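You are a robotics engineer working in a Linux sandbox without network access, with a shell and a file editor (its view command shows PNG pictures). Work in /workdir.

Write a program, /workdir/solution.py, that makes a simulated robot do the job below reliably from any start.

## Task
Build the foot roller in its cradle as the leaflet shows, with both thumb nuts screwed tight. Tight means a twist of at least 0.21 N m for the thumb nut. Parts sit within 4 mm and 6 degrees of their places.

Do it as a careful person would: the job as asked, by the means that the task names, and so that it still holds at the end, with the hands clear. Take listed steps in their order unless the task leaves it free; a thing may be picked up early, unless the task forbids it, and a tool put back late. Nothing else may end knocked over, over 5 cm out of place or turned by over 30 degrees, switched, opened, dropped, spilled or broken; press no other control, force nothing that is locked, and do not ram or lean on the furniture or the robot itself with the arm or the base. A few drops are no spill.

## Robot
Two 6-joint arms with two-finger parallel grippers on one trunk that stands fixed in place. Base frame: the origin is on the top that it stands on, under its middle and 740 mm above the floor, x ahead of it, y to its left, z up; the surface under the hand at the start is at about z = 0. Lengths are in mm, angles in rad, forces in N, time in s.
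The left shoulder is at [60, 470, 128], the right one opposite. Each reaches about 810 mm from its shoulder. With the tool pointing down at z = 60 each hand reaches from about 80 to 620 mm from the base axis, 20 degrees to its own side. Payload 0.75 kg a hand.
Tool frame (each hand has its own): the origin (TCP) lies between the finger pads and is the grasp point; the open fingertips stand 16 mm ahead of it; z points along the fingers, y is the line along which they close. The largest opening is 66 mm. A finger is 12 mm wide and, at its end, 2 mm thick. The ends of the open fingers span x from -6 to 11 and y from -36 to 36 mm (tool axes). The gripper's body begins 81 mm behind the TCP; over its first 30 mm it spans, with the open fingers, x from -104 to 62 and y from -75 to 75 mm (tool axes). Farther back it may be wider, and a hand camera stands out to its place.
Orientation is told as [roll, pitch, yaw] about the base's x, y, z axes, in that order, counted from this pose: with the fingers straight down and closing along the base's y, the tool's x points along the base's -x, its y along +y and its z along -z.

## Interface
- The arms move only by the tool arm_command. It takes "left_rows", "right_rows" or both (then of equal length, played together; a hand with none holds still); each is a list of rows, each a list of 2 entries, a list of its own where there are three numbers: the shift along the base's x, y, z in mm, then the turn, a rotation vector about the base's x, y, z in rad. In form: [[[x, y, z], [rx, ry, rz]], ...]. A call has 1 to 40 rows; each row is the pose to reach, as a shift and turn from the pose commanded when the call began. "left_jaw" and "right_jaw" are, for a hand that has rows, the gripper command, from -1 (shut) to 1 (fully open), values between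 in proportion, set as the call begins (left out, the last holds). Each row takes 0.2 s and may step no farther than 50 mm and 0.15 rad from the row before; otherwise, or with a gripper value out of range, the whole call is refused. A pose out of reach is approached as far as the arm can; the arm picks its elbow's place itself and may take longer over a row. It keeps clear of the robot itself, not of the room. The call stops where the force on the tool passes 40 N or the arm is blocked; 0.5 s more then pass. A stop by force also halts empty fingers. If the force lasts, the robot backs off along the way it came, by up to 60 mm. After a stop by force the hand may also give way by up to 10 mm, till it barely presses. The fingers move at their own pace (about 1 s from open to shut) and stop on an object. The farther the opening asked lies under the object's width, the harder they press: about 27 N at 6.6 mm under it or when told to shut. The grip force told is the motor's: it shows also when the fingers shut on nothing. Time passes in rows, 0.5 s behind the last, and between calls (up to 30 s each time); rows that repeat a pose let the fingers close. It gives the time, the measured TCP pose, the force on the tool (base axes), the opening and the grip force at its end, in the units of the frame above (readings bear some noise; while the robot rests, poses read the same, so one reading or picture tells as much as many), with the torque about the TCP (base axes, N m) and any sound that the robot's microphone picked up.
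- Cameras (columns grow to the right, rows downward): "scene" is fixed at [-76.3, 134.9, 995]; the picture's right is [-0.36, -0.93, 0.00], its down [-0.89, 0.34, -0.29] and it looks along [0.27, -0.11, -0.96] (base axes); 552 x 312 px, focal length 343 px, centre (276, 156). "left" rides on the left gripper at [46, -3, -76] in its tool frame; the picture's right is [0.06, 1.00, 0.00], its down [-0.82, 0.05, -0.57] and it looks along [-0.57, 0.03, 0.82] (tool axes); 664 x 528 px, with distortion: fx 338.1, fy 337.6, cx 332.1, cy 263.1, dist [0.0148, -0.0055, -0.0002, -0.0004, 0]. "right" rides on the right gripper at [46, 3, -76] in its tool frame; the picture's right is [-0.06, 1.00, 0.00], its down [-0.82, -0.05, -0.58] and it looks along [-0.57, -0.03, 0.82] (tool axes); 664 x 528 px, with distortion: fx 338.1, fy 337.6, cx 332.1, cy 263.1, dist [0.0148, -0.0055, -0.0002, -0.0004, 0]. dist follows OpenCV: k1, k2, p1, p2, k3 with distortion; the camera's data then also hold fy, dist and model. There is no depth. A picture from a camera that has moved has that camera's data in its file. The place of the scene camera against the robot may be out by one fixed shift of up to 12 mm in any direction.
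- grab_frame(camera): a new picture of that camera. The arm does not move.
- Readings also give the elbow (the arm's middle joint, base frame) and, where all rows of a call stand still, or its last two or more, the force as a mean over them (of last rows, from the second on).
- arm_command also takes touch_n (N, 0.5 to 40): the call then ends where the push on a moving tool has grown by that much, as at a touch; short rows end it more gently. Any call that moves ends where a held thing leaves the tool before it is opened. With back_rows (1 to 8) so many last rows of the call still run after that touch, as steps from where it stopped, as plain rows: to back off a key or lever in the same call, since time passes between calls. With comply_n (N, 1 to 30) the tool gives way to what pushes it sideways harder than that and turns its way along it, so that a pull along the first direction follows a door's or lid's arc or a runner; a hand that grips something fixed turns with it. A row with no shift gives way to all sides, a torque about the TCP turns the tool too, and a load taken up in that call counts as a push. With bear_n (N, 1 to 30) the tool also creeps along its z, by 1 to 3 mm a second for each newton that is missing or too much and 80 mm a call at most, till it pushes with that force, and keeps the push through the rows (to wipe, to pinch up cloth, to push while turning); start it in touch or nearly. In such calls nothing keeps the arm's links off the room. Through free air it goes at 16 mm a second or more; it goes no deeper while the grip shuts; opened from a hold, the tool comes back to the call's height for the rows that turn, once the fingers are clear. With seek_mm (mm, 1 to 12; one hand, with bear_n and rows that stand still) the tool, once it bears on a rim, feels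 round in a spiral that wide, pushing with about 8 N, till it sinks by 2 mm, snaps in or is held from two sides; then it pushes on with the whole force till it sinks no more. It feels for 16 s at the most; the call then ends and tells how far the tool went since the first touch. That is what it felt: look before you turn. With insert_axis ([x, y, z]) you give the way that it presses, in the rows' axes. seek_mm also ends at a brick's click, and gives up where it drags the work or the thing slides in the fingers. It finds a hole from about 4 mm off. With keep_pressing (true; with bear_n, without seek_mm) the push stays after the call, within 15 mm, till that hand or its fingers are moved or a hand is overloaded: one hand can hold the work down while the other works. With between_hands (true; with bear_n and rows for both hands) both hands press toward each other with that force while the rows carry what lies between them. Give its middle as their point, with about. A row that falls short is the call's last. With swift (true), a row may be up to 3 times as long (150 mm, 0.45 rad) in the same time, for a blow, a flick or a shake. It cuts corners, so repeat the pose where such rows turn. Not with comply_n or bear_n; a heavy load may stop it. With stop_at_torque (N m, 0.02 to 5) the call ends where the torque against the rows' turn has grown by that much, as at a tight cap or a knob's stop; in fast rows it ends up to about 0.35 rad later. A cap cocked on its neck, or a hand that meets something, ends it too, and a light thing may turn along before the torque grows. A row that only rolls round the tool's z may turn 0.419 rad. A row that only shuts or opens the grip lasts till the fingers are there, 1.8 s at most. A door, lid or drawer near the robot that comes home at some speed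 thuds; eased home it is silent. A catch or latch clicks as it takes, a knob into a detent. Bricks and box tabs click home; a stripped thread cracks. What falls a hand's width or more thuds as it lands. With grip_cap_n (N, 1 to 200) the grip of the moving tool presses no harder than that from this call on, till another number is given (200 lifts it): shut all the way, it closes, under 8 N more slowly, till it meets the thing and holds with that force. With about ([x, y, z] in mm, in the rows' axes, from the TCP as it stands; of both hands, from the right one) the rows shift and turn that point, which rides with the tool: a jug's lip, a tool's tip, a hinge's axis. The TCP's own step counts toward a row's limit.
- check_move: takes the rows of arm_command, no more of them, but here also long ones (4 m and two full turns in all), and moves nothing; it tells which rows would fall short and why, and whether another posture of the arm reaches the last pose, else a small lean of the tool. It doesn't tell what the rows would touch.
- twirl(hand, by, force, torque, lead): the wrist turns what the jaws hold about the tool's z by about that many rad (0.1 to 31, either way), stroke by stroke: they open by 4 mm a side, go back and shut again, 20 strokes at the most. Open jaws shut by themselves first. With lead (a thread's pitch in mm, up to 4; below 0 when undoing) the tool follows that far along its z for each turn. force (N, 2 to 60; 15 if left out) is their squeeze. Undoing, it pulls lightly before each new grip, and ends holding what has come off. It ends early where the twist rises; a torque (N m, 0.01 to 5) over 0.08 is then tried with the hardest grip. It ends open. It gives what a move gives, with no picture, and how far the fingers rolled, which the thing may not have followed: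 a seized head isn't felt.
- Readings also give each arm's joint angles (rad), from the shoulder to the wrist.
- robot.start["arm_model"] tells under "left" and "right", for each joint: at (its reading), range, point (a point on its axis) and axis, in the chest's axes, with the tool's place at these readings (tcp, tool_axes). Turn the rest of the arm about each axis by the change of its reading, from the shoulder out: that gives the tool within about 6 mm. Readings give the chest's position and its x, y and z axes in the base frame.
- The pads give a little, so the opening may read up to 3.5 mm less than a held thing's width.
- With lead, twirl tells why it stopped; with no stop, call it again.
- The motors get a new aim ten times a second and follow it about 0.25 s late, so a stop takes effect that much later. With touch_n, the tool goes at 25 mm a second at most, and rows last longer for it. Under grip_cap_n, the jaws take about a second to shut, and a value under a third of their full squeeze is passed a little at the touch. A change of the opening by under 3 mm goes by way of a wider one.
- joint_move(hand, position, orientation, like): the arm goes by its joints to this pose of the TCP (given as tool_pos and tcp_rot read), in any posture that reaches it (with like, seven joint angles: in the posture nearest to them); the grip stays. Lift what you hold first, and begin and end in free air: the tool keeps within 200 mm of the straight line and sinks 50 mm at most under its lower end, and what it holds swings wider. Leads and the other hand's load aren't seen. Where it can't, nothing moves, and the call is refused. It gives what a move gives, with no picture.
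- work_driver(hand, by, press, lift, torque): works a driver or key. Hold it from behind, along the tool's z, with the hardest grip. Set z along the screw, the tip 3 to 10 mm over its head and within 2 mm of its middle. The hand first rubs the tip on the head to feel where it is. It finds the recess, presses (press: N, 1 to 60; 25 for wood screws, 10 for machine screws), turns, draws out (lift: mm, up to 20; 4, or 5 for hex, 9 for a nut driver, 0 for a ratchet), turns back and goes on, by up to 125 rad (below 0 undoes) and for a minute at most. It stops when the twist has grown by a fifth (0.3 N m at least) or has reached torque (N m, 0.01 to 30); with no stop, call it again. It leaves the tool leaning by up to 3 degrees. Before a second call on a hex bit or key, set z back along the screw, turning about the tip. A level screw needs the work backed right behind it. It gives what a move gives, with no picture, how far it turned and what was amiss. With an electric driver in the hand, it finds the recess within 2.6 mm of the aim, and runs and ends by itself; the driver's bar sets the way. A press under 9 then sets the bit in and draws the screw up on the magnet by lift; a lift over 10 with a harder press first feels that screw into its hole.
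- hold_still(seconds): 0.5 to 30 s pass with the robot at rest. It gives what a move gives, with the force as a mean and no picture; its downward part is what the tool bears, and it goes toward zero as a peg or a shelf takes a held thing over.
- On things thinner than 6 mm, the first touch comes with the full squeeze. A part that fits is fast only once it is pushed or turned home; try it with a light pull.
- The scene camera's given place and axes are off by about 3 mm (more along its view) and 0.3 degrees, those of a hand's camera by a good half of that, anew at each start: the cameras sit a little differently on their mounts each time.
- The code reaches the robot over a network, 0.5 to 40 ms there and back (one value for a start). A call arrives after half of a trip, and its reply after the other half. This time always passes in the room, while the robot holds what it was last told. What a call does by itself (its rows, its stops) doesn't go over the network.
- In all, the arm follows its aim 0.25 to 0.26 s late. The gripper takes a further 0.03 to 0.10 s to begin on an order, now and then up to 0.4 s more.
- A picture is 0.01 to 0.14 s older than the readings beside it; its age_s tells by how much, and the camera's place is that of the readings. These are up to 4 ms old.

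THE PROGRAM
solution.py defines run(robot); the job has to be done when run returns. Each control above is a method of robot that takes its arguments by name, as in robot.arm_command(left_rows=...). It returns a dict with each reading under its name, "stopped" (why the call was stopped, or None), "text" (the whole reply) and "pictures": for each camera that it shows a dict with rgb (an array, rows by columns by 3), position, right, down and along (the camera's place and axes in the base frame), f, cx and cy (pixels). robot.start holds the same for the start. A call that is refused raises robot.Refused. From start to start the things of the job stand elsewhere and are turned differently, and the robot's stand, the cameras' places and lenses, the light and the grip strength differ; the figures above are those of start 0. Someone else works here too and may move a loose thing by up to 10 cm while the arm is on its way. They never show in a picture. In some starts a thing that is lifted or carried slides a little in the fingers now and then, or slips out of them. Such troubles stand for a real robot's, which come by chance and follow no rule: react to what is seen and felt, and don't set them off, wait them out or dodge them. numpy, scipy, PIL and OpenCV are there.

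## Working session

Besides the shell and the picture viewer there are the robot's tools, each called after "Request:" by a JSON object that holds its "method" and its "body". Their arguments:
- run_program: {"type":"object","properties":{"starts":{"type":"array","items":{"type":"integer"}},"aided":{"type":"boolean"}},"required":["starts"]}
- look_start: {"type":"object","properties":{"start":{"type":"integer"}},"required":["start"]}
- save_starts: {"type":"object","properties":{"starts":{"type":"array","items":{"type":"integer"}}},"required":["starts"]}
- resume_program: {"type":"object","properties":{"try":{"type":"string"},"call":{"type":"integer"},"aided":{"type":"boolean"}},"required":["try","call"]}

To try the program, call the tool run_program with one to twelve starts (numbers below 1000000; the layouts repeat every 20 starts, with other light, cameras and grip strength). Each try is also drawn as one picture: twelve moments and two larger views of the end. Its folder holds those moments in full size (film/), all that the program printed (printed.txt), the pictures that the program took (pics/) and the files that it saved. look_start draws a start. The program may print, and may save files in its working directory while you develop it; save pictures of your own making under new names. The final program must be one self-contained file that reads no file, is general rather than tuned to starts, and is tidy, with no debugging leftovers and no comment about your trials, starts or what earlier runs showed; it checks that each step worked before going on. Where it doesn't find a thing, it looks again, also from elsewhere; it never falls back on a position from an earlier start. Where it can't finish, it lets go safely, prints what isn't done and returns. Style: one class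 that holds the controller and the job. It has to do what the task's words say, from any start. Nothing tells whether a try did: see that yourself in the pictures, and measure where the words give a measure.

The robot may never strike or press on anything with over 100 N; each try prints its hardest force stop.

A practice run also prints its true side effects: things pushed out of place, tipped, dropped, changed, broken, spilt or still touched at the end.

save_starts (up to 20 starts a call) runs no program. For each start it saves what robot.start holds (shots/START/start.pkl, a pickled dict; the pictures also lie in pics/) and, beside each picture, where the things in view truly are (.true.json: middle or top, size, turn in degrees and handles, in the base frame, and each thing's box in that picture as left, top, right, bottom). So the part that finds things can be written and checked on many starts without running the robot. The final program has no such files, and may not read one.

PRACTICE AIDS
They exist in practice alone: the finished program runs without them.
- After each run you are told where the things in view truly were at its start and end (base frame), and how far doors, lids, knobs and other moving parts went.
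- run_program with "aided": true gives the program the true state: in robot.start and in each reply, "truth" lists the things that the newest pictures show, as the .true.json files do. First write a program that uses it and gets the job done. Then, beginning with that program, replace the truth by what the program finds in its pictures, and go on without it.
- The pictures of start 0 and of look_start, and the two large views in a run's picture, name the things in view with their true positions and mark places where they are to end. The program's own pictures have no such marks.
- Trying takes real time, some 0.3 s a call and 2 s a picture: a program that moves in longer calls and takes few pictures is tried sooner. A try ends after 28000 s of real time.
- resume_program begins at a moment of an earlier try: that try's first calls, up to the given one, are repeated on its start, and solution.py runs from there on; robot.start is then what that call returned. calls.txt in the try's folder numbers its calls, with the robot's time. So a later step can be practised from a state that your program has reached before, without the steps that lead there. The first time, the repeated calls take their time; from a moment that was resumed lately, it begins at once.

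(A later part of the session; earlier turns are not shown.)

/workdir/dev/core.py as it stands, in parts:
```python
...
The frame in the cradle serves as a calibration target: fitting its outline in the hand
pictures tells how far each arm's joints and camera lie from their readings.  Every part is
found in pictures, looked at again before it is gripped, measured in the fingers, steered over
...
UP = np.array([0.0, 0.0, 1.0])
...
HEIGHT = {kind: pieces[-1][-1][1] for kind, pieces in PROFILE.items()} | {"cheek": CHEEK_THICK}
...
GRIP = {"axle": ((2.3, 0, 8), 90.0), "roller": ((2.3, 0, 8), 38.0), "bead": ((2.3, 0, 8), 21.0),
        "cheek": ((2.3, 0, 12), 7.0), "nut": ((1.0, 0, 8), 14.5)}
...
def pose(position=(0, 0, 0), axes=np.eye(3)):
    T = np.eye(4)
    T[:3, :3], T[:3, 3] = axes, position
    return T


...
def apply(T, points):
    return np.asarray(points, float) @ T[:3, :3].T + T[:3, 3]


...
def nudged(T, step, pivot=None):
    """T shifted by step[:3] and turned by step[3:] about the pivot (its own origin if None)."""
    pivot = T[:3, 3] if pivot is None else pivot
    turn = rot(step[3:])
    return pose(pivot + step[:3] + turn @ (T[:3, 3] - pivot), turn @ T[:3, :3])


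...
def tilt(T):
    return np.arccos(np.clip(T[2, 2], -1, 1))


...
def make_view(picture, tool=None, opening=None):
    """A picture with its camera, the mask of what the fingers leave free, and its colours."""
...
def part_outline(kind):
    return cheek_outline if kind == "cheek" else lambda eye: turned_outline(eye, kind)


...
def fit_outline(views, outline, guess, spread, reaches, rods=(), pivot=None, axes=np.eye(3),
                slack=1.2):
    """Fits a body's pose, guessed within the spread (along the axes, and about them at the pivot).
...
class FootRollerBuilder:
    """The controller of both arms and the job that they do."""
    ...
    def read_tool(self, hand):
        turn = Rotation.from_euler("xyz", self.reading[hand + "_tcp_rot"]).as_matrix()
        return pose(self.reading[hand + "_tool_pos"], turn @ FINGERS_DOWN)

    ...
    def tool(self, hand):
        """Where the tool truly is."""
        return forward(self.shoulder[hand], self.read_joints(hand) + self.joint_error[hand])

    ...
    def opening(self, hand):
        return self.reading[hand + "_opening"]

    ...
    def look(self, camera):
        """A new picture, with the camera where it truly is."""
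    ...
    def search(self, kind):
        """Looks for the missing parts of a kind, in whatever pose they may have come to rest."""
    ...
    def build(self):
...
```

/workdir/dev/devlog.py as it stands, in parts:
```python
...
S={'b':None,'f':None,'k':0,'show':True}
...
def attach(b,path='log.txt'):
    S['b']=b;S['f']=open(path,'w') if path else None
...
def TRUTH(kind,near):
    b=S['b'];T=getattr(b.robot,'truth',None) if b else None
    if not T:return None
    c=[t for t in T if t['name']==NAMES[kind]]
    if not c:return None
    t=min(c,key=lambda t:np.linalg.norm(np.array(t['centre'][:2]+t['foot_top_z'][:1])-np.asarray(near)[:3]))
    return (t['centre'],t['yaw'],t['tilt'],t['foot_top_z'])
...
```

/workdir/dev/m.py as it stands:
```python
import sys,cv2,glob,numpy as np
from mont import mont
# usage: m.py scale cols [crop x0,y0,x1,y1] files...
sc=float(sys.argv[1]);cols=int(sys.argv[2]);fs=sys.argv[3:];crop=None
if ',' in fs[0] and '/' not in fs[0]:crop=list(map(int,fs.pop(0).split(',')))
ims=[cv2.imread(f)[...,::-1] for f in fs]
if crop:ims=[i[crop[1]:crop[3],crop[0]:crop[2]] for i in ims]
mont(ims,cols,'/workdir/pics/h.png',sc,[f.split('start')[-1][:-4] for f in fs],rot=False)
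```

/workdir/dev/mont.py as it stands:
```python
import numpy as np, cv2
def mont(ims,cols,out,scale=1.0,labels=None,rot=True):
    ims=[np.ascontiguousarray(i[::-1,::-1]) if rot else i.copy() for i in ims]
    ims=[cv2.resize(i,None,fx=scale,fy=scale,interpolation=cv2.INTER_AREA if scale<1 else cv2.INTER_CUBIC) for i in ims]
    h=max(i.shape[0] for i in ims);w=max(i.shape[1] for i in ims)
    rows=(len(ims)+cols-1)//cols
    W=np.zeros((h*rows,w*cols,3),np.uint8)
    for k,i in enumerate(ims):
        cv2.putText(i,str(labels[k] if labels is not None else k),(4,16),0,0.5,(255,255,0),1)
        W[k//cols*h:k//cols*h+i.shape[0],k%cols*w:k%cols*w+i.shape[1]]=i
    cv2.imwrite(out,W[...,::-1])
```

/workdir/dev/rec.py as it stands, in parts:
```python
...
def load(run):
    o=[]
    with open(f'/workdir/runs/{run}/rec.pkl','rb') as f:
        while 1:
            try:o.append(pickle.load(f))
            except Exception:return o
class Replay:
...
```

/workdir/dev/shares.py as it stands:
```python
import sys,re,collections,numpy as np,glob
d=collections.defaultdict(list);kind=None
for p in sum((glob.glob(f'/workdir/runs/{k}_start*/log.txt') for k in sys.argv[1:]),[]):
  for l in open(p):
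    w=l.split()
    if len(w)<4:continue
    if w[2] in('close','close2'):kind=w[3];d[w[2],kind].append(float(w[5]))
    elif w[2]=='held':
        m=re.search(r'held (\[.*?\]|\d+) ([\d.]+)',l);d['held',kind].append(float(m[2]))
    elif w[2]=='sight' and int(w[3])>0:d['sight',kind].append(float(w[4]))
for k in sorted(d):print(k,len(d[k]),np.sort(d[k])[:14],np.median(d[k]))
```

View /workdir/pics/h.png

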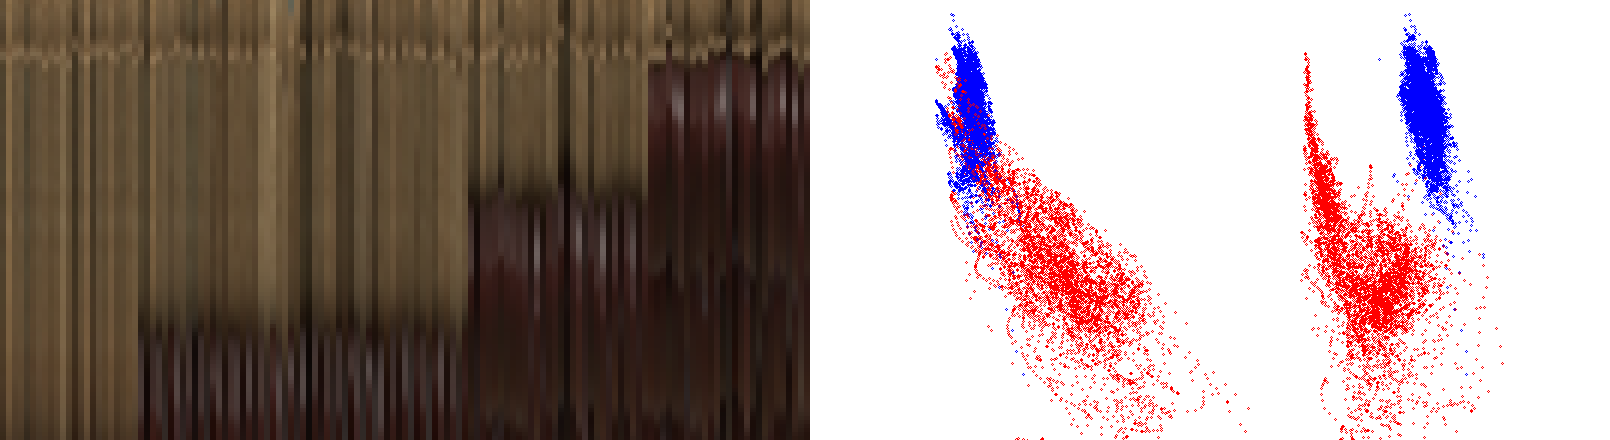

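```bash
cd /workdir/dev && python - <<'EOF'
import pickle,numpy as np
np.set_printoptions(suppress=True,precision=2,linewidth=220,legacy='1.25')
o=pickle.load(open('/workdir/dev/beadcol.pkl','rb'));hs=np.arange(28,138.)
for k in (0.2,0.27,0.35,0.45):
    pos=[];neg=[];ab=[]
    for e in o:
        s=e[3][:,1]+k*e[3][:,2]
        for lv in range(3):
            z=26+lv*32.8;m=np.median(s[(hs>z+8)&(hs<z+27)])
            (pos if lv<e[2] else neg).append(m)
        if e[2]:
            z=26+e[2]*32.8;ab.append(np.median(s[(hs>z+6.5)&(hs<z+11.5)]))
    print(k,np.percentile(pos,[50,95,100]),np.percentile(neg,[0,5,50]),np.percentile(ab,[0,5,50]))
EOF
cd ..; grep -B12 -A14 "askew" runs/017_start41/log.txt | cut -c1-200; grep -h "held " runs/017_*/log.txt | awk '{print $6}' | sort -n | head -20 | tr '\n' ' '; python dev/shares.py 017
```

```text
0.2 [-0.15 -0.02  0.05] [0.13 0.16 0.22] [0.05 0.14 0.21]
0.27 [-0.21 -0.1  -0.03] [0.07 0.12 0.2 ] [-0.04  0.09  0.18]
0.35 [-0.28 -0.18 -0.12] [-0.    0.07  0.17] [-0.16  0.02  0.15]
0.45 [-0.39 -0.26 -0.21] [-0.09 -0.    0.15] [-0.3  -0.07  0.11]
[254 354] down 30 [ 0.45 -0.17 30.77] 9.05 ([281.0, 29.0, 73.0], 7.0, 1, [57.0, 90.0])
[258 360] check frame 365 0.60
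[258 360] seated? bead [ 0.  0. 26.] [1 0 0 0 0 0 0 0 0 0 0 0 0 0 0]
[260 362] check frame 368 0.60
[260 362] seated? bead [ 0.  0. 26.] [1 1 1 1 1 1 1 1 1 1 0 0 0 0 0]
[260 362] CHECKPOINT bead
[260 362] PLAN bead right tilt 0.00 lean 0.16 -0.16 False [ 265.08 -374.  ] False
[262 367] close bead 73 0.72 [-0.41 -7.36 -0.04] [ 264.68 -381.37    0.11] ([267.0, -382.0, 16.0], 121.0, 0, [0.0, 33.0])
[264 368] close bead 62 0.61 [-0.08  1.69  0.21] [ 264.6  -379.67    0.33] ([267.0, -382.0, 16.0], 121.0, 0, [0.0, 33.0])
[267 370] steer 3 [-0.17 -0.14] turn 0.0 z 4.20
[269 373] grip [-0.63 -0.27 -0.92] 36.00 33.30
[272 379] held [21, 37] 0.41 [  1.86  -1.3   17.     0.39 352.82  -0.19] [276.78  55.79 143.23] ([281.0, 51.0, 163.0], 140.0, 5, [145.0, 181.0])
[272 379] SETBACK RuntimeError('the bead sits askew in the fingers')
[275 383] held [21, 53] 0.62 [  2.37   0.73  12.5    0.64 -11.8   -0.11] [ 261.7  -379.18   31.56] ([264.0, -381.0, 48.0], 114.0, 1, [31.0, 65.0])
[279 387] steer 3 [-0.42 -0.59] turn 0.0 z 4.20
[282 391] PLAN bead right tilt 0.00 lean 0.16 -0.16 False [ 264.6  -379.67] False
[284 394] close bead 60 0.59 [-0.06  0.16 -0.17] [ 264.54 -379.52    0.15] ([267.0, -381.0, 16.0], 113.0, 0, [0.0, 33.0])
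[286 395] close bead 59 0.58 [0.87 0.26 0.04] [ 265.41 -379.25    0.2 ] ([267.0, -381.0, 16.0], 113.0, 0, [0.0, 33.0])
[289 397] steer 3 [ 0.01 -0.03] turn -0.0 z 4.70
[291 400] grip [ 0.88  0.67 -0.95] 35.00 33.20
[294 406] held [55, 56] 0.74 [ -1.23   0.5    1.74   4.72 -45.67  -0.49] [273.4   55.16 160.78] ([279.0, 51.0, 177.0], 136.0, 5, [158.0, 195.0])
[294 406] sight 122 0.64 [0.34 0.29 0.25] [-0.29 -0.36  0.8 ]
[296 408] steer 0 [ 0.78 -0.82] turn 0.0 z 5.20
[297 408] sunk [0. 0.] [ 0.18  0.02 -4.83] 0.02 7.46 ([281.0, 30.0, 149.0], 136.0, 2, [132.0, 167.0])
[307 416] steer 9 [0.02 0.3 ] turn 0.0 z 4.60
[308 417] sunk [0. 0.] [ 0.22 -0.68 -6.06] 0.02 6.40 ([282.0, 30.0, 135.0], 136.0, 2, [118.0, 152.0])
[309 419] down 0 [ 0.27 -0.67  0.  ] -4.14 ([282.0, 30.0, 75.0], 136.0, 1, [58.0, 92.0])
0.41 0.46 0.49 0.60 0.61 0.62 0.62 0.63 0.64 0.64 0.64 0.64 0.65 0.65 0.66 0.67 0.67 0.67 0.67 0.67 ('close', 'axle') 72 [0.36 0.44 0.46 0.47 0.5  0.51 0.51 0.51 0.51 0.53 0.54 0.54 0.56 0.56] 0.69
('close', 'bead') 88 [0.   0.5  0.51 0.51 0.53 0.54 0.54 0.54 0.55 0.55 0.57 0.57 0.57 0.57] 0.625
('close', 'cheek') 22 [0.97 0.99 0.99 0.99 0.99 0.99 0.99 0.99 0.99 1.   1.   1.   1.   1.  ] 1.0
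('close', 'nut') 64 [0.   0.96 0.96 0.98 1.   1.   1.   1.   1.   1.   1.   1.   1.   1.  ] 1.0
('close', 'roller') 98 [0.03 0.92 0.92 0.93 0.93 0.94 0.95 0.95 0.95 0.95 0.96 0.96 0.96 0.96] 1.0
('held', 'axle') 37 [0.75 0.8  0.82 0.83 0.84 0.84 0.85 0.86 0.86 0.87 0.87 0.87 0.88 0.88] 0.9
('held', 'bead') 75 [0.41 0.46 0.6  0.61 0.62 0.62 0.63 0.64 0.64 0.64 0.64 0.65 0.65 0.66] 0.7
('held', 'cheek') 16 [0.94 0.94 0.96 0.96 0.97 0.98 0.98 0.98 0.99 0.99 0.99 0.99 1.   1.  ] 0.985
('held', 'nut') 37 [0.81 0.81 0.85 0.88 0.88 0.88 0.88 0.89 0.93 0.93 0.93 0.93 0.93 0.96] 0.96
('held', 'roller') 53 [0.49 0.84 0.87 0.88 0.89 0.89 0.89 0.89 0.9  0.9  0.9  0.9  0.91 0.91] 0.93
('sight', 'axle') 36 [0.68 0.69 0.71 0.71 0.72 0.73 0.74 0.74 0.76 0.78 0.79 0.79 0.79 0.8 ] 0.855
('sight', 'bead') 41 [0.44 0.45 0.46 0.46 0.47 0.49 0.5  0.52 0.52 0.52 0.53 0.57 0.57 0.58] 0.64
('sight', 'nut') 22 [0.67 0.71 0.75 0.75 0.75 0.76 0.76 0.76 0.77 0.8  0.81 0.81 0.83 0.83] 0.81
('sight', 'roller') 48 [0.62 0.62 0.63 0.63 0.64 0.65 0.66 0.66 0.66 0.68 0.68 0.68 0.68 0.68] 0.74
```

```bash
cd /workdir && python - <<'EOF'
import re,glob,numpy as np
for f in sorted(glob.glob('runs/01[0-7]_*/log.txt')):
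    for l in open(f):
        m=re.match(r'\[(\d+) \d+\] held (\[.*?\]) (\S+) \[(.*?)\]',l)
        if m:
            g=np.array(m[4].split(),float)
            if np.linalg.norm(g[:3])>5 or abs(g[4])>90 or float(m[3])<.55:print(f[5:-8],l[:170].rstrip())
EOF
```

```text
013_start24 [316 451] held [37, 37] 0.26 [-0.24 -0.86  0.34  0.94 26.01  6.07] [279.82  28.46 167.87] ([283.0, -39.0, 175.0], -90.0, 1, [168.0, 183.0])
013_start24 [326 460] held [39, 45] 0.31 [  1.63  -0.78  -1.19  -0.02 114.29   0.29] [277.04  26.65 141.9 ] ([281.0, -38.0, 157.0], -90.0, 8, [136.0, 177.0])
013_start24 [332 464] held [37, 41] 0.29 [  0.38  -0.95  -1.31   1.37 101.72   4.85] [276.27  27.34 143.03] ([280.0, -39.0, 158.0], -89.0, 8, [137.0, 179.0])
013_start24 [338 469] held [46, 40] 0.32 [ 0.34 -0.51 -2.35 -2.33 66.2  -9.07] [276.62  27.1  142.77] ([280.0, -39.0, 156.0], -90.0, 8, [136.0, 177.0])
013_start24 [343 473] held [39, 46] 0.32 [ 0.33 -0.6  -1.68 -1.22 92.47 -4.08] [276.33  26.98 140.72] ([280.0, -39.0, 155.0], -90.0, 8, [135.0, 176.0])
013_start24 [348 476] held [29, 46] 0.32 [-0.04 -0.7  -1.32 -1.27 98.94 -1.65] [277.26  29.79 140.08] ([281.0, -37.0, 154.0], -90.0, 7, [135.0, 174.0])
013_start24 [354 481] held [28, 49] 0.35 [-0.55 -0.86 -1.23  0.54 96.43  2.18] [277.44  28.78 143.01] ([281.0, -38.0, 157.0], -90.0, 8, [137.0, 178.0])
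013_start24 [359 485] held [33, 44] 0.31 [ -0.15  -0.83  -1.13   0.48 101.52   1.44] [276.77  28.18 144.  ] ([280.0, -39.0, 159.0], -90.0, 8, [138.0, 179.0])
013_start24 [364 489] held [41, 54] 0.38 [  1.56  -1.07  -0.24   2.22 134.51   7.34] [277.06  26.2  143.44] ([280.0, -39.0, 159.0], -90.0, 8, [139.0, 179.0])
013_start24 [369 493] held [41, 49] 0.37 [ 5.44 -0.81 -2.96 -0.5  89.14  0.96] [277.4   22.87 141.18] ([281.0, -38.0, 155.0], -89.0, 7, [135.0, 175.0])
013_start24 [374 498] held [23, 19] 0.16 [ 1.3   0.22  0.01  1.23 21.55  4.84] [ 379.37 -120.8    43.68] ([396.0, -186.0, 59.0], -78.0, 7, [40.0, 77.0])
013_start25 [292 411] held [28, 56] 0.73 [ -5.9   -0.42   1.95  -0.43 -37.62   0.04] [279.33  58.57 161.61] ([280.0, 56.0, 178.0], -18.0, 4, [161.0, 196.0])
013_start33 [826 1245] held [14, 25] 0.96 [  0.32   0.16   0.46   0.25 246.63  -0.05] [279.09 -50.17 153.2 ] ([277.0, -47.0, 167.0], 107.0, 23, [150.0, 184.0])
013_start33 [1051 1624] held [22, 27] 0.69 [-4.74  1.54  3.82  0.12  7.06 -0.03] [284.03  78.25 156.86] ([283.0, 83.0, 176.0], 20.0, 90, [156.0, 195.0])
013_start36 [247 345] held [50, 56] 0.72 [ -6.65  -0.13   5.72  -0.15 -61.57   0.01] [329.32 -17.78 124.59] ([329.0, -19.0, 146.0], -114.0, 4, [128.0, 164.0])
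013_start37 [332 470] held [26, 26] 0.93 [ 0.3  -0.48  5.42  0.01 21.08  0.04] [183.12 -29.43 160.3 ] ([180.0, -26.0, 173.0], 135.0, 3, [161.0, 184.0])
013_start39 [242 352] held [39, 57] 0.64 [ 0.68  0.13 17.49  2.14 28.27 -0.05] [282.02   0.51 147.09] ([277.0, 1.0, 163.0], -98.0, 0, [147.0, 180.0])
016_start2 [264 487] held [43, 48] 0.60 [  -7.45   -0.16    6.73   -0.03 -115.08   -0.  ] [325.11  18.54 157.08] ([328.0, 7.0, 178.0], 29.0, 2, [161.0, 195.0])
016_start2 [273 494] held [45, 49] 0.54 [-0.66  0.34  0.72 -0.21 -5.67 -0.09] [327.22 -16.6  133.47] ([331.0, -25.0, 156.0], 29.0, 7, [137.0, 175.0])
016_start2 [313 524] held [36, 40] 0.62 [  -3.32    0.18   -2.11   -0.69 -228.44   -0.22] [327.09 -11.69 134.  ] ([331.0, -22.0, 153.0], 29.0, 9, [133.0, 173.0])
016_start4 [490 765] held [29, 31] 0.51 [-0.15  0.65  2.02 -0.08 73.71  0.13] [141.51 -59.94  42.97] ([145.0, -60.0, 56.0], 179.0, 0, [46.0, 67.0])
017_start41 [175 265] held [28, 46] 0.49 [ 2.76  0.11 16.91 -2.08 74.06  0.48] [274.74 -40.65 145.65] ([279.0, -40.0, 173.0], 22.0, 5, [146.0, 199.0])
017_start41 [184 274] held [81, 94] 0.98 [  -3.42   -0.38   -5.22    2.44 -205.24   -0.01] [274.45 -17.99 136.62] ([280.0, -16.0, 158.0], 21.0, 12, [129.0, 187.0])
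017_start41 [272 379] held [21, 37] 0.41 [  1.86  -1.3   17.     0.39 352.82  -0.19] [276.78  55.79 143.23] ([281.0, 51.0, 163.0], 140.0, 5, [145.0, 181.0])
017_start41 [275 383] held [21, 53] 0.62 [  2.37   0.73  12.5    0.64 -11.8   -0.11] [ 261.7  -379.18   31.56] ([264.0, -381.0, 48.0], 114.0, 1, [31.0, 65.0])
017_start47 [293 408] held [26, 42] 0.46 [  1.23  -1.49  17.9   -1.05 385.48   0.67] [283.62  53.2  145.52] ([281.0, 50.0, 167.0], 105.0, 4, [148.0, 185.0])
017_start50 [325 454] held [138, 138] 0.98 [ 0.46 -0.59  5.74 -0.39 -1.59  1.41] [337.5  -20.9  161.18] ([334.0, -21.0, 168.0], 90.0, 0, [160.0, 176.0])
```

```bash
cd /workdir && python dev/m.py 0.55 4 330,200,1000,900 runs/017_start41/v0175_sight.jpg runs/017_start41/v0272_sight.jpg runs/017_start47/v0293_sight.jpg runs/016_start2/v0264_sight.jpg; grep -A16 "^\[293 408\] held" runs/017_start47/log.txt | cut -c1-170;  grep -B4 -A12 "^\[175 265\] held" runs/017_start41/log.txt | cut -c1-170; grep -B4 -A3 "^\[264 487\] held" runs/016_start2/log.txt | cut -c1-170
```

```text
[293 408] held [26, 42] 0.46 [  1.23  -1.49  17.9   -1.05 385.48   0.67] [283.62  53.2  145.52] ([281.0, 50.0, 167.0], 105.0, 4, [148.0, 185.0])
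[293 408] sight 136 0.65 [0.07 0.15 0.42] [ 0.26 -0.38 -0.41]
[296 412] steer 1 [0.84 0.62] turn 0.0 z 5.10
[297 413] sunk [0. 0.] [-0.71  0.75 -6.98] 0.03 5.30 ([280.0, 20.0, 151.0], 106.0, 21, [127.0, 174.0])
[299 414] steer 1 [-0.11  0.09] turn 0.0 z 5.70
[301 416] sunk [0. 0.] [ 0.5  -0.62 -4.4 ] 0.01 9.80 ([281.0, 21.0, 140.0], 106.0, 21, [117.0, 164.0])
[302 418] down 0 [-0.87 -0.19 -0.75] 7.29 ([280.0, 18.0, 111.0], 105.0, 10, [91.0, 131.0])
[306 424] check frame 389 0.58
[306 424] seated? bead [ 0.   0.  91.6] [1 1 1 1 1 0 0 0 1 1 0 0 0 0 0]
[306 424] CHECKPOINT bead
[306 424] PLAN cheek right tilt 0.00 lean 0.16 -0.16 False [ 395.93 -197.24] False
[308 428] close cheek 155 1.00 [-0.71 -0.57 -0.89] [ 395.22 -197.8    -0.84] ([393.0, -199.0, 7.0], -109.0, 0, [0.0, 14.0])
[310 429] close cheek 146 0.99 [-0.05  0.23  0.69] [ 395.17 -197.58   -0.15] ([393.0, -199.0, 7.0], -109.0, 0, [0.0, 14.0])
[312 431] steer 2 [ 0.09 -0.02] turn 0.0 z 5.40
[314 433] grip [-0.12  0.12  0.07] 47.90 26.00
[317 438] held [128, 128] 0.97 [ -0.36  -0.39   3.17   0.62 -11.27  -0.07] [282.89  29.84 168.75] ([281.0, 28.0, 175.0], -90.0, 1, [166.0, 184.0])
[317 438] sight 0 0.00 [0. 0. 0.] [0. 0. 0.]
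[166 254] close roller 110 1.00 [-0.5  -1.    0.17] [343.53 386.66   0.03] ([352.0, 386.0, 25.0], 67.0, 0, [0.0, 49.0])
[168 255] close roller 105 0.95 [0.78 0.15 0.86] [344.31 386.81   0.89] ([352.0, 386.0, 25.0], 67.0, 0, [0.0, 49.0])
[170 257] steer 2 [ 0.41 -0.17] turn -0.0 z 3.80
[172 259] grip [-0.29 -0.98 -0.87] 35.70 32.90
[175 265] held [28, 46] 0.49 [ 2.76  0.11 16.91 -2.08 74.06  0.48] [274.74 -40.65 145.65] ([279.0, -40.0, 173.0], 22.0, 5, [146.0, 199.0])
[175 265] sight 97 0.77 [ 0.12 -1.25  0.31] [-0.02  0.36 -0.24]
[177 268] steer 0 [-0.01  0.31] turn -0.0 z 4.20
[179 270] sunk [0. 0.] [ 0.09 -0.27 -8.87] 0.03 7.62 ([281.0, -17.0, 157.0], 21.0, 11, [128.0, 186.0])
[180 271] steer 0 [0.06 0.57] turn -0.0 z 4.50
[182 272] sunk [0. 0.] [-0.47 -0.1  -1.65] 0.02 15.13 ([280.0, -16.0, 151.0], 21.0, 11, [122.0, 180.0])
[184 274] held [81, 94] 0.98 [  -3.42   -0.38   -5.22    2.44 -205.24   -0.01] [274.45 -17.99 136.62] ([280.0, -16.0, 158.0], 21.0, 12, [129.0, 187.0])
[186 276] steer 2 [-0.26  0.45] turn -0.0 z 10.00
[187 276] sunk [0.5 0. ] [ 1.92  0.76 -5.24] 0.17 7.00 ([280.0, -13.0, 142.0], 21.0, 10, [113.0, 170.0])
[191 281] down 0 [-0.17 -0.86  2.97] 15.84 ([281.0, -18.0, 100.0], 21.0, 1, [75.0, 125.0])
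[195 286] check frame 389 0.71
[195 286] seated? roller [-46.    0.   75.2] 89 0.86 [-0.65 -0.29  1.  ]
[195 286] CHECKPOINT roller
[254 476] close bead 71 0.70 [ 1.79 -0.55  0.04] [201.79  59.45   0.04] ([205.0, 59.0, 16.0], 19.0, 0, [0.0, 33.0])
[256 478] close bead 67 0.66 [ 0.53 -0.24 -0.26] [202.32  59.21  -0.23] ([205.0, 59.0, 16.0], 19.0, 0, [0.0, 33.0])
[259 480] steer 3 [-0.83  0.13] turn 0.0 z 4.10
[261 482] grip [ 0.71 -0.07 -1.39] 35.80 33.30
[264 487] held [43, 48] 0.60 [  -7.45   -0.16    6.73   -0.03 -115.08   -0.  ] [325.11  18.54 157.08] ([328.0, 7.0, 178.0], 29.0, 2, [161.0, 195.0])
[264 487] sight 134 0.69 [-0.05  0.48  0.24] [-0.76 -0.85  1.09]
[266 489] steer 0 [-0.21 -0.75] turn 0.0 z 3.60
[267 490] sunk [0. 0.] [ 0.21 -0.18 -4.51] 0.02 7.52 ([331.0, -24.0, 156.0], 29.0, 8, [136.0, 175.0])[ WARN:0@0.015] global loadsave.cpp:275 findDecoder imread_('runs/017_start41/v0272_sight.jpg'): can't open/read file: check file path/integrity
Traceback (most recent call last):
  File "/workdir/dev/m.py", line 6, in <module>
    ims=[cv2.imread(f)[...,::-1] for f in fs]
         ~~~~~~~~~~~~~^^^^^^^^^^
TypeError: 'NoneType' object is not subscriptable
```

View /workdir/pics/h.png

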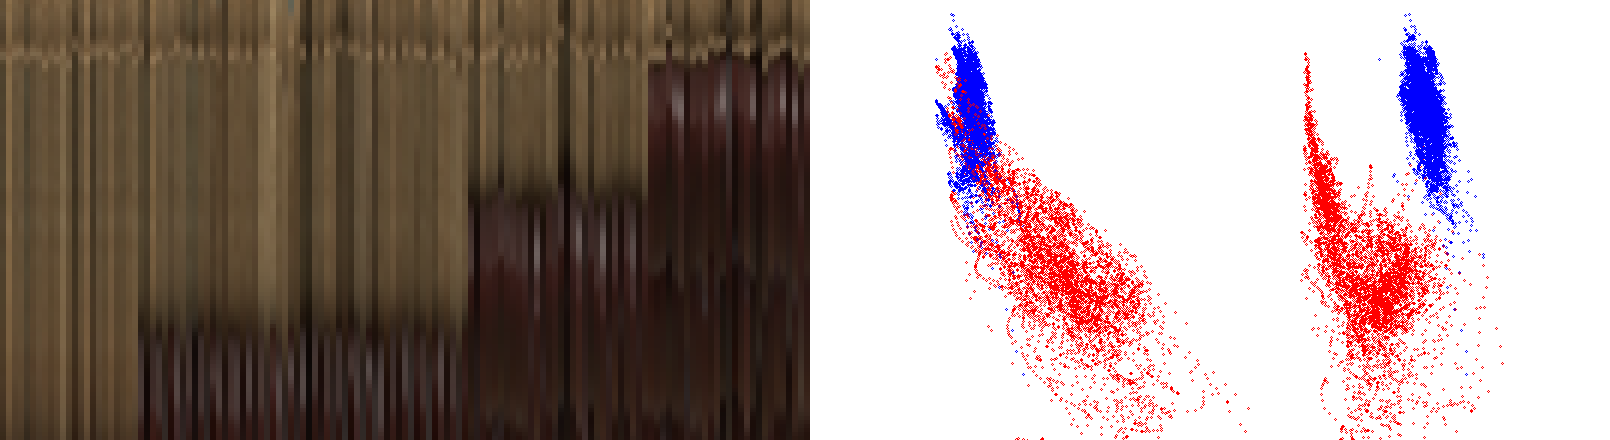

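```bash
cd /workdir/dev && cp core.py core017.py && cat src_016/*.py > core016.py && cat > t41.py <<'EOF'
import sys,os,pickle,importlib,copy
from rec import *
import devlog
os.chdir('/tmp');devlog.S['show']=False
for run in sys.argv[1:]:
    core=importlib.import_module('core'+run[:3])
    R=Replay(run);b=core.FootRollerBuilder(R);devlog.attach(b,'/tmp/x.txt');out=[]
    mh=b.measure_held;lc=b.look_closely
    def measure(hand,view):
        h=b.held[hand]
        out.append(dict(what='held',run=run,n=R.n,kind=h.kind,prior=h.in_tool.copy(),pic=R.log[R.n][2]['pictures'][hand],read=b.read_tool(hand),opening=b.opening(hand),tool=view.tool,camera=view.camera,truth=devlog.TRUTH(h.kind,(view.tool@h.in_tool)[:3,3]),frame=b.frame,built=list(b.built)))
        return mh(hand,view)
    def close(hand,part):
        prior=part.pose.copy();look=b.look
        def l(c):
            view=look(c)
            out.append(dict(what='close',run=run,n=R.n,kind=part.kind,prior=prior,pic=R.log[R.n][2]['pictures'][hand],read=b.read_tool(hand),opening=b.opening(hand),tool=view.tool,camera=view.camera,truth=devlog.TRUTH(part.kind,prior[:3,3]),frame=b.frame))
            return view
        b.look=l
        try:return lc(hand,part)
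        finally:b.look=look
    b.measure_held=measure;b.look_closely=close
    try:b.build()
    except Exception as e:print(run,repr(e))
    pickle.dump(out,open(f'/workdir/dev/held_{run}.pkl','wb'));print(run,len(out),flush=True)
EOF
(OMP_NUM_THREADS=1 python t41.py 017_start{41,40,42,43,44,51} &  OMP_NUM_THREADS=1 python t41.py 017_start{47,46,48,49,50} ; wait); cd ..;  python dev/m.py 0.55 4 330,200,1000,900 runs/017_start41/v0175_sight.jpg runs/017_start41/v0294_sight.jpg runs/017_start47/v0293_sight.jpg runs/016_start2/v0264_sight.jpg
```

```text
The foot roller is built and both thumb nuts are tight.
017_start47 43
The foot roller is built and both thumb nuts are tight.
017_start41 60
The foot roller is built and both thumb nuts are tight.
017_start46 46
The foot roller is built and both thumb nuts are tight.
017_start40 46
The foot roller is built and both thumb nuts are tight.
017_start48 46
The foot roller is built and both thumb nuts are tight.
017_start42 44
The foot roller is built and both thumb nuts are tight.
017_start49 44
The foot roller is built and both thumb nuts are tight.
017_start43 40
The foot roller is built and both thumb nuts are tight.
017_start50 43
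The foot roller is built and both thumb nuts are tight.
017_start44 45
The foot roller is built and both thumb nuts are tight.
017_start51 45
```

View /workdir/pics/h.png

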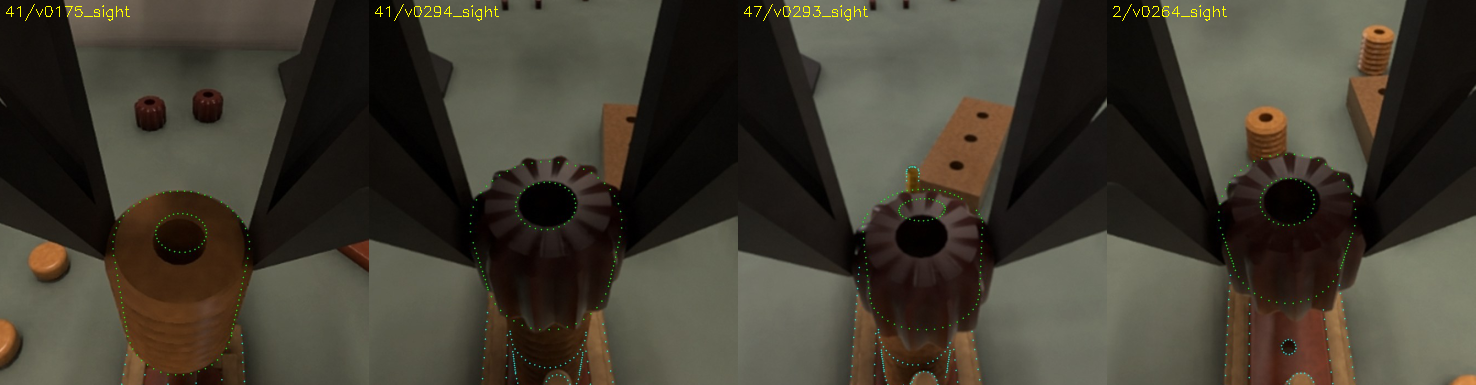

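```bash
cd /workdir/dev && cat > sunk.py <<'EOF'
import re,glob,sys,collections
c=collections.defaultdict(list)
for f in sorted(glob.glob(f'/workdir/runs/{sys.argv[1]}_*/log.txt')):
    n=0
    for l in open(f):
        if ' sunk ' in l:n+=1
        m=re.search(r'CHECKPOINT (\w+)',l)
        if m and m[1] not in('stock','on'):c[m[1]].append(n);n=0
for k,v in c.items():print(k,sorted(collections.Counter(v).items()))
EOF
python sunk.py 017; OMP_NUM_THREADS=1 timeout 200 python t41.py 016_start4 & 
cat > t42.py <<'EOF'
import pickle,glob,sys
from core import *
import core
np.set_printoptions(suppress=True,precision=1,linewidth=220,legacy='1.25')
def data(what,kinds=None):
    for f in sorted(glob.glob('/workdir/dev/held_01[789]*.pkl')):
        for d in pickle.load(open(f,'rb')):
            if d['what']==what and (not kinds or d['kind'] in kinds):
                v=make_view(dict(d['pic'],rgb=cv2.imdecode(d['pic']['rgb'],1)),d['read'],d['opening']);v.tool,v.camera=d['tool'],d['camera']
                fr=d['frame'][:3,3];true=min([(280,30,0),(330,-20,0),(180,-70,0)],key=lambda p:norm(fr-p))
                d['true']=np.array(d['truth'][0])+fr-true
                yield d,v
if __name__=='__main__':
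  for slack in (1.8,3,4.5):
    E=[]
    for d,v in data('held',['bead']):
        pads=apply(v.tool,GRIP[d['kind']][0]);fits=[]
        for slide,swing in [(0,0),(-4,0),(4,0),(8,0),(12,0),(16,0),(20,0),(0,.15),(0,-.15),(0,.3),(0,-.3)]:
            g=nudged(v.tool@d['prior'],np.r_[-slide*UP,swing*v.tool[:3,1]],pads)
            fits.append(fit_outline([v],part_outline(d['kind']),g,(1.2,.7,1.5,.005,.03,.005),(12,8,6,5) ,pivot=pads,axes=v.tool[:3,:3],slack=slack))
        i=int(np.argmax([f.share*(1.08 if j==0 else 1) for j,f in enumerate(fits)]));f=fits[i]
        e=v.tool[:3,:3].T@(apply(f.pose,HEIGHT[d['kind']]/2*UP)-d['true']);E.append(np.r_[e,f.share*100,np.degrees(tilt(f.pose))-d['truth'][2]])
        if i or f.share<.6:print(d['run'][-2:],d['n'],i,[int(f.share*100) for f in fits],e)
    E=np.array(E);print('slack',slack,len(E),np.median(E,0),E.std(0),E[:,3].min())
EOF
python t42.py; wait
```

```text
axle [(1, 35), (2, 1)]
roller [(2, 43), (3, 5)]
bead [(2, 22), (3, 8), (4, 2), (6, 1)]
cheek [(2, 7), (3, 3), (4, 1)]
nut [(1, 20), (2, 1), (6, 1)]
41 272 4 [24, 17, 29, 56, 60, 58, 41, 27, 28, 22, 28] [-0.7  1.1 -0.7]
41 275 3 [26, 16, 35, 61, 56, 54, 55, 21, 44, 24, 27] [-0.8 -3.1 -0.3]
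42 295 7 [71, 72, 72, 37, 44, 41, 34, 77, 72, 37, 72] [-1.  -0.   1.1]
44 268 1 [63, 69, 65, 47, 42, 47, 48, 65, 68, 63, 50] [-2.  -0.7  0.8]
47 236 1 [64, 71, 65, 36, 38, 36, 27, 67, 68, 64, 46] [-0.3  0.9  0.3]
47 263 8 [56, 59, 55, 33, 32, 40, 26, 56, 62, 44, 41] [-0.9  0.6  0.7]
47 293 5 [36, 30, 30, 58, 59, 60, 30, 38, 34, 41, 35] [-0.   1.1  1. ]
48 262 7 [65, 68, 68, 48, 50, 38, 46, 71, 65, 42, 37] [0.6 0.5 0.3]
48 326 8 [69, 73, 69, 47, 53, 41, 46, 72, 74, 43, 42] [-1.   0.1  0.2]
50 258 1 [60, 65, 64, 30, 32, 29, 30, 59, 61, 59, 26] [ 0.4 -0.  -0.3]
50 301 8 [75, 75, 70, 47, 48, 46, 50, 69, 84, 71, 75] [-3.1  0.7  3.9]
slack 1.8 52 [-0.7  0.2  0.4 70.5  0.1] [1.  0.6 1.  4.8 0.8] 60.0
41 272 3 [28, 23, 36, 76, 70, 69, 56, 32, 41, 29, 35] [-0.5  1.  -1.1]
41 275 6 [39, 22, 48, 69, 71, 71, 72, 28, 50, 27, 35] [-2.1 -3.2  1.8]
41 341 8 [70, 73, 73, 51, 63, 55, 48, 74, 80, 75, 50] [-2.7  0.9  0.3]
42 295 10 [82, 84, 81, 48, 58, 57, 47, 84, 85, 54, 90] [-1.4 -0.   0.8]
43 288 7 [70, 71, 69, 65, 56, 60, 55, 80, 67, 48, 33] [-0.3  0.2  0. ]
44 282 8 [82, 84, 84, 58, 60, 61, 65, 82, 88, 75, 81] [-1.7 -0.2  1.4]
46 252 7 [68, 71, 68, 47, 43, 40, 28, 77, 72, 65, 44] [1.8 0.8 0.4]
47 293 4 [46, 38, 40, 71, 77, 68, 48, 52, 46, 48, 48] [-0.6  1.   1.4]
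50 287 10 [79, 39, 80, 63, 58, 53, 51, 76, 79, 63, 87] [-2.9 -0.1  3. ]
50 301 1 [81, 89, 83, 61, 61, 53, 60, 78, 88, 78, 89] [-2.4  0.8  3.2]
slack 3 52 [-0.6  0.2  0.3 81.4  0.1] [1.1 0.6 1.  4.9 1.1] 65.38461538461539
41 272 3 [38, 28, 46, 88, 87, 85, 67, 39, 53, 37, 46] [-0.2  0.9 -1.5]
41 275 4 [48, 29, 55, 85, 88, 87, 88, 57, 53, 33, 43] [-1.7 -3.3  0.9]
47 293 3 [57, 45, 58, 83, 83, 80, 57, 62, 58, 62, 60] [-0.4  1.   0.9]
48 262 7 [84, 89, 92, 71, 71, 68, 66, 94, 85, 64, 64] [ 0.8  0.5 -0.3]
50 287 7 [89, 46, 87, 72, 73, 60, 63, 97, 87, 72, 92] [-0.2  0.1  0. ]
slack 4.5 52 [-0.5  0.2  0.1 91.   0.2] [1.  0.6 0.9 4.2 0.8] 80.76923076923077
016_start4 AssertionError((103, 'arm_command', 'grab_frame'))
016_start4 8
```

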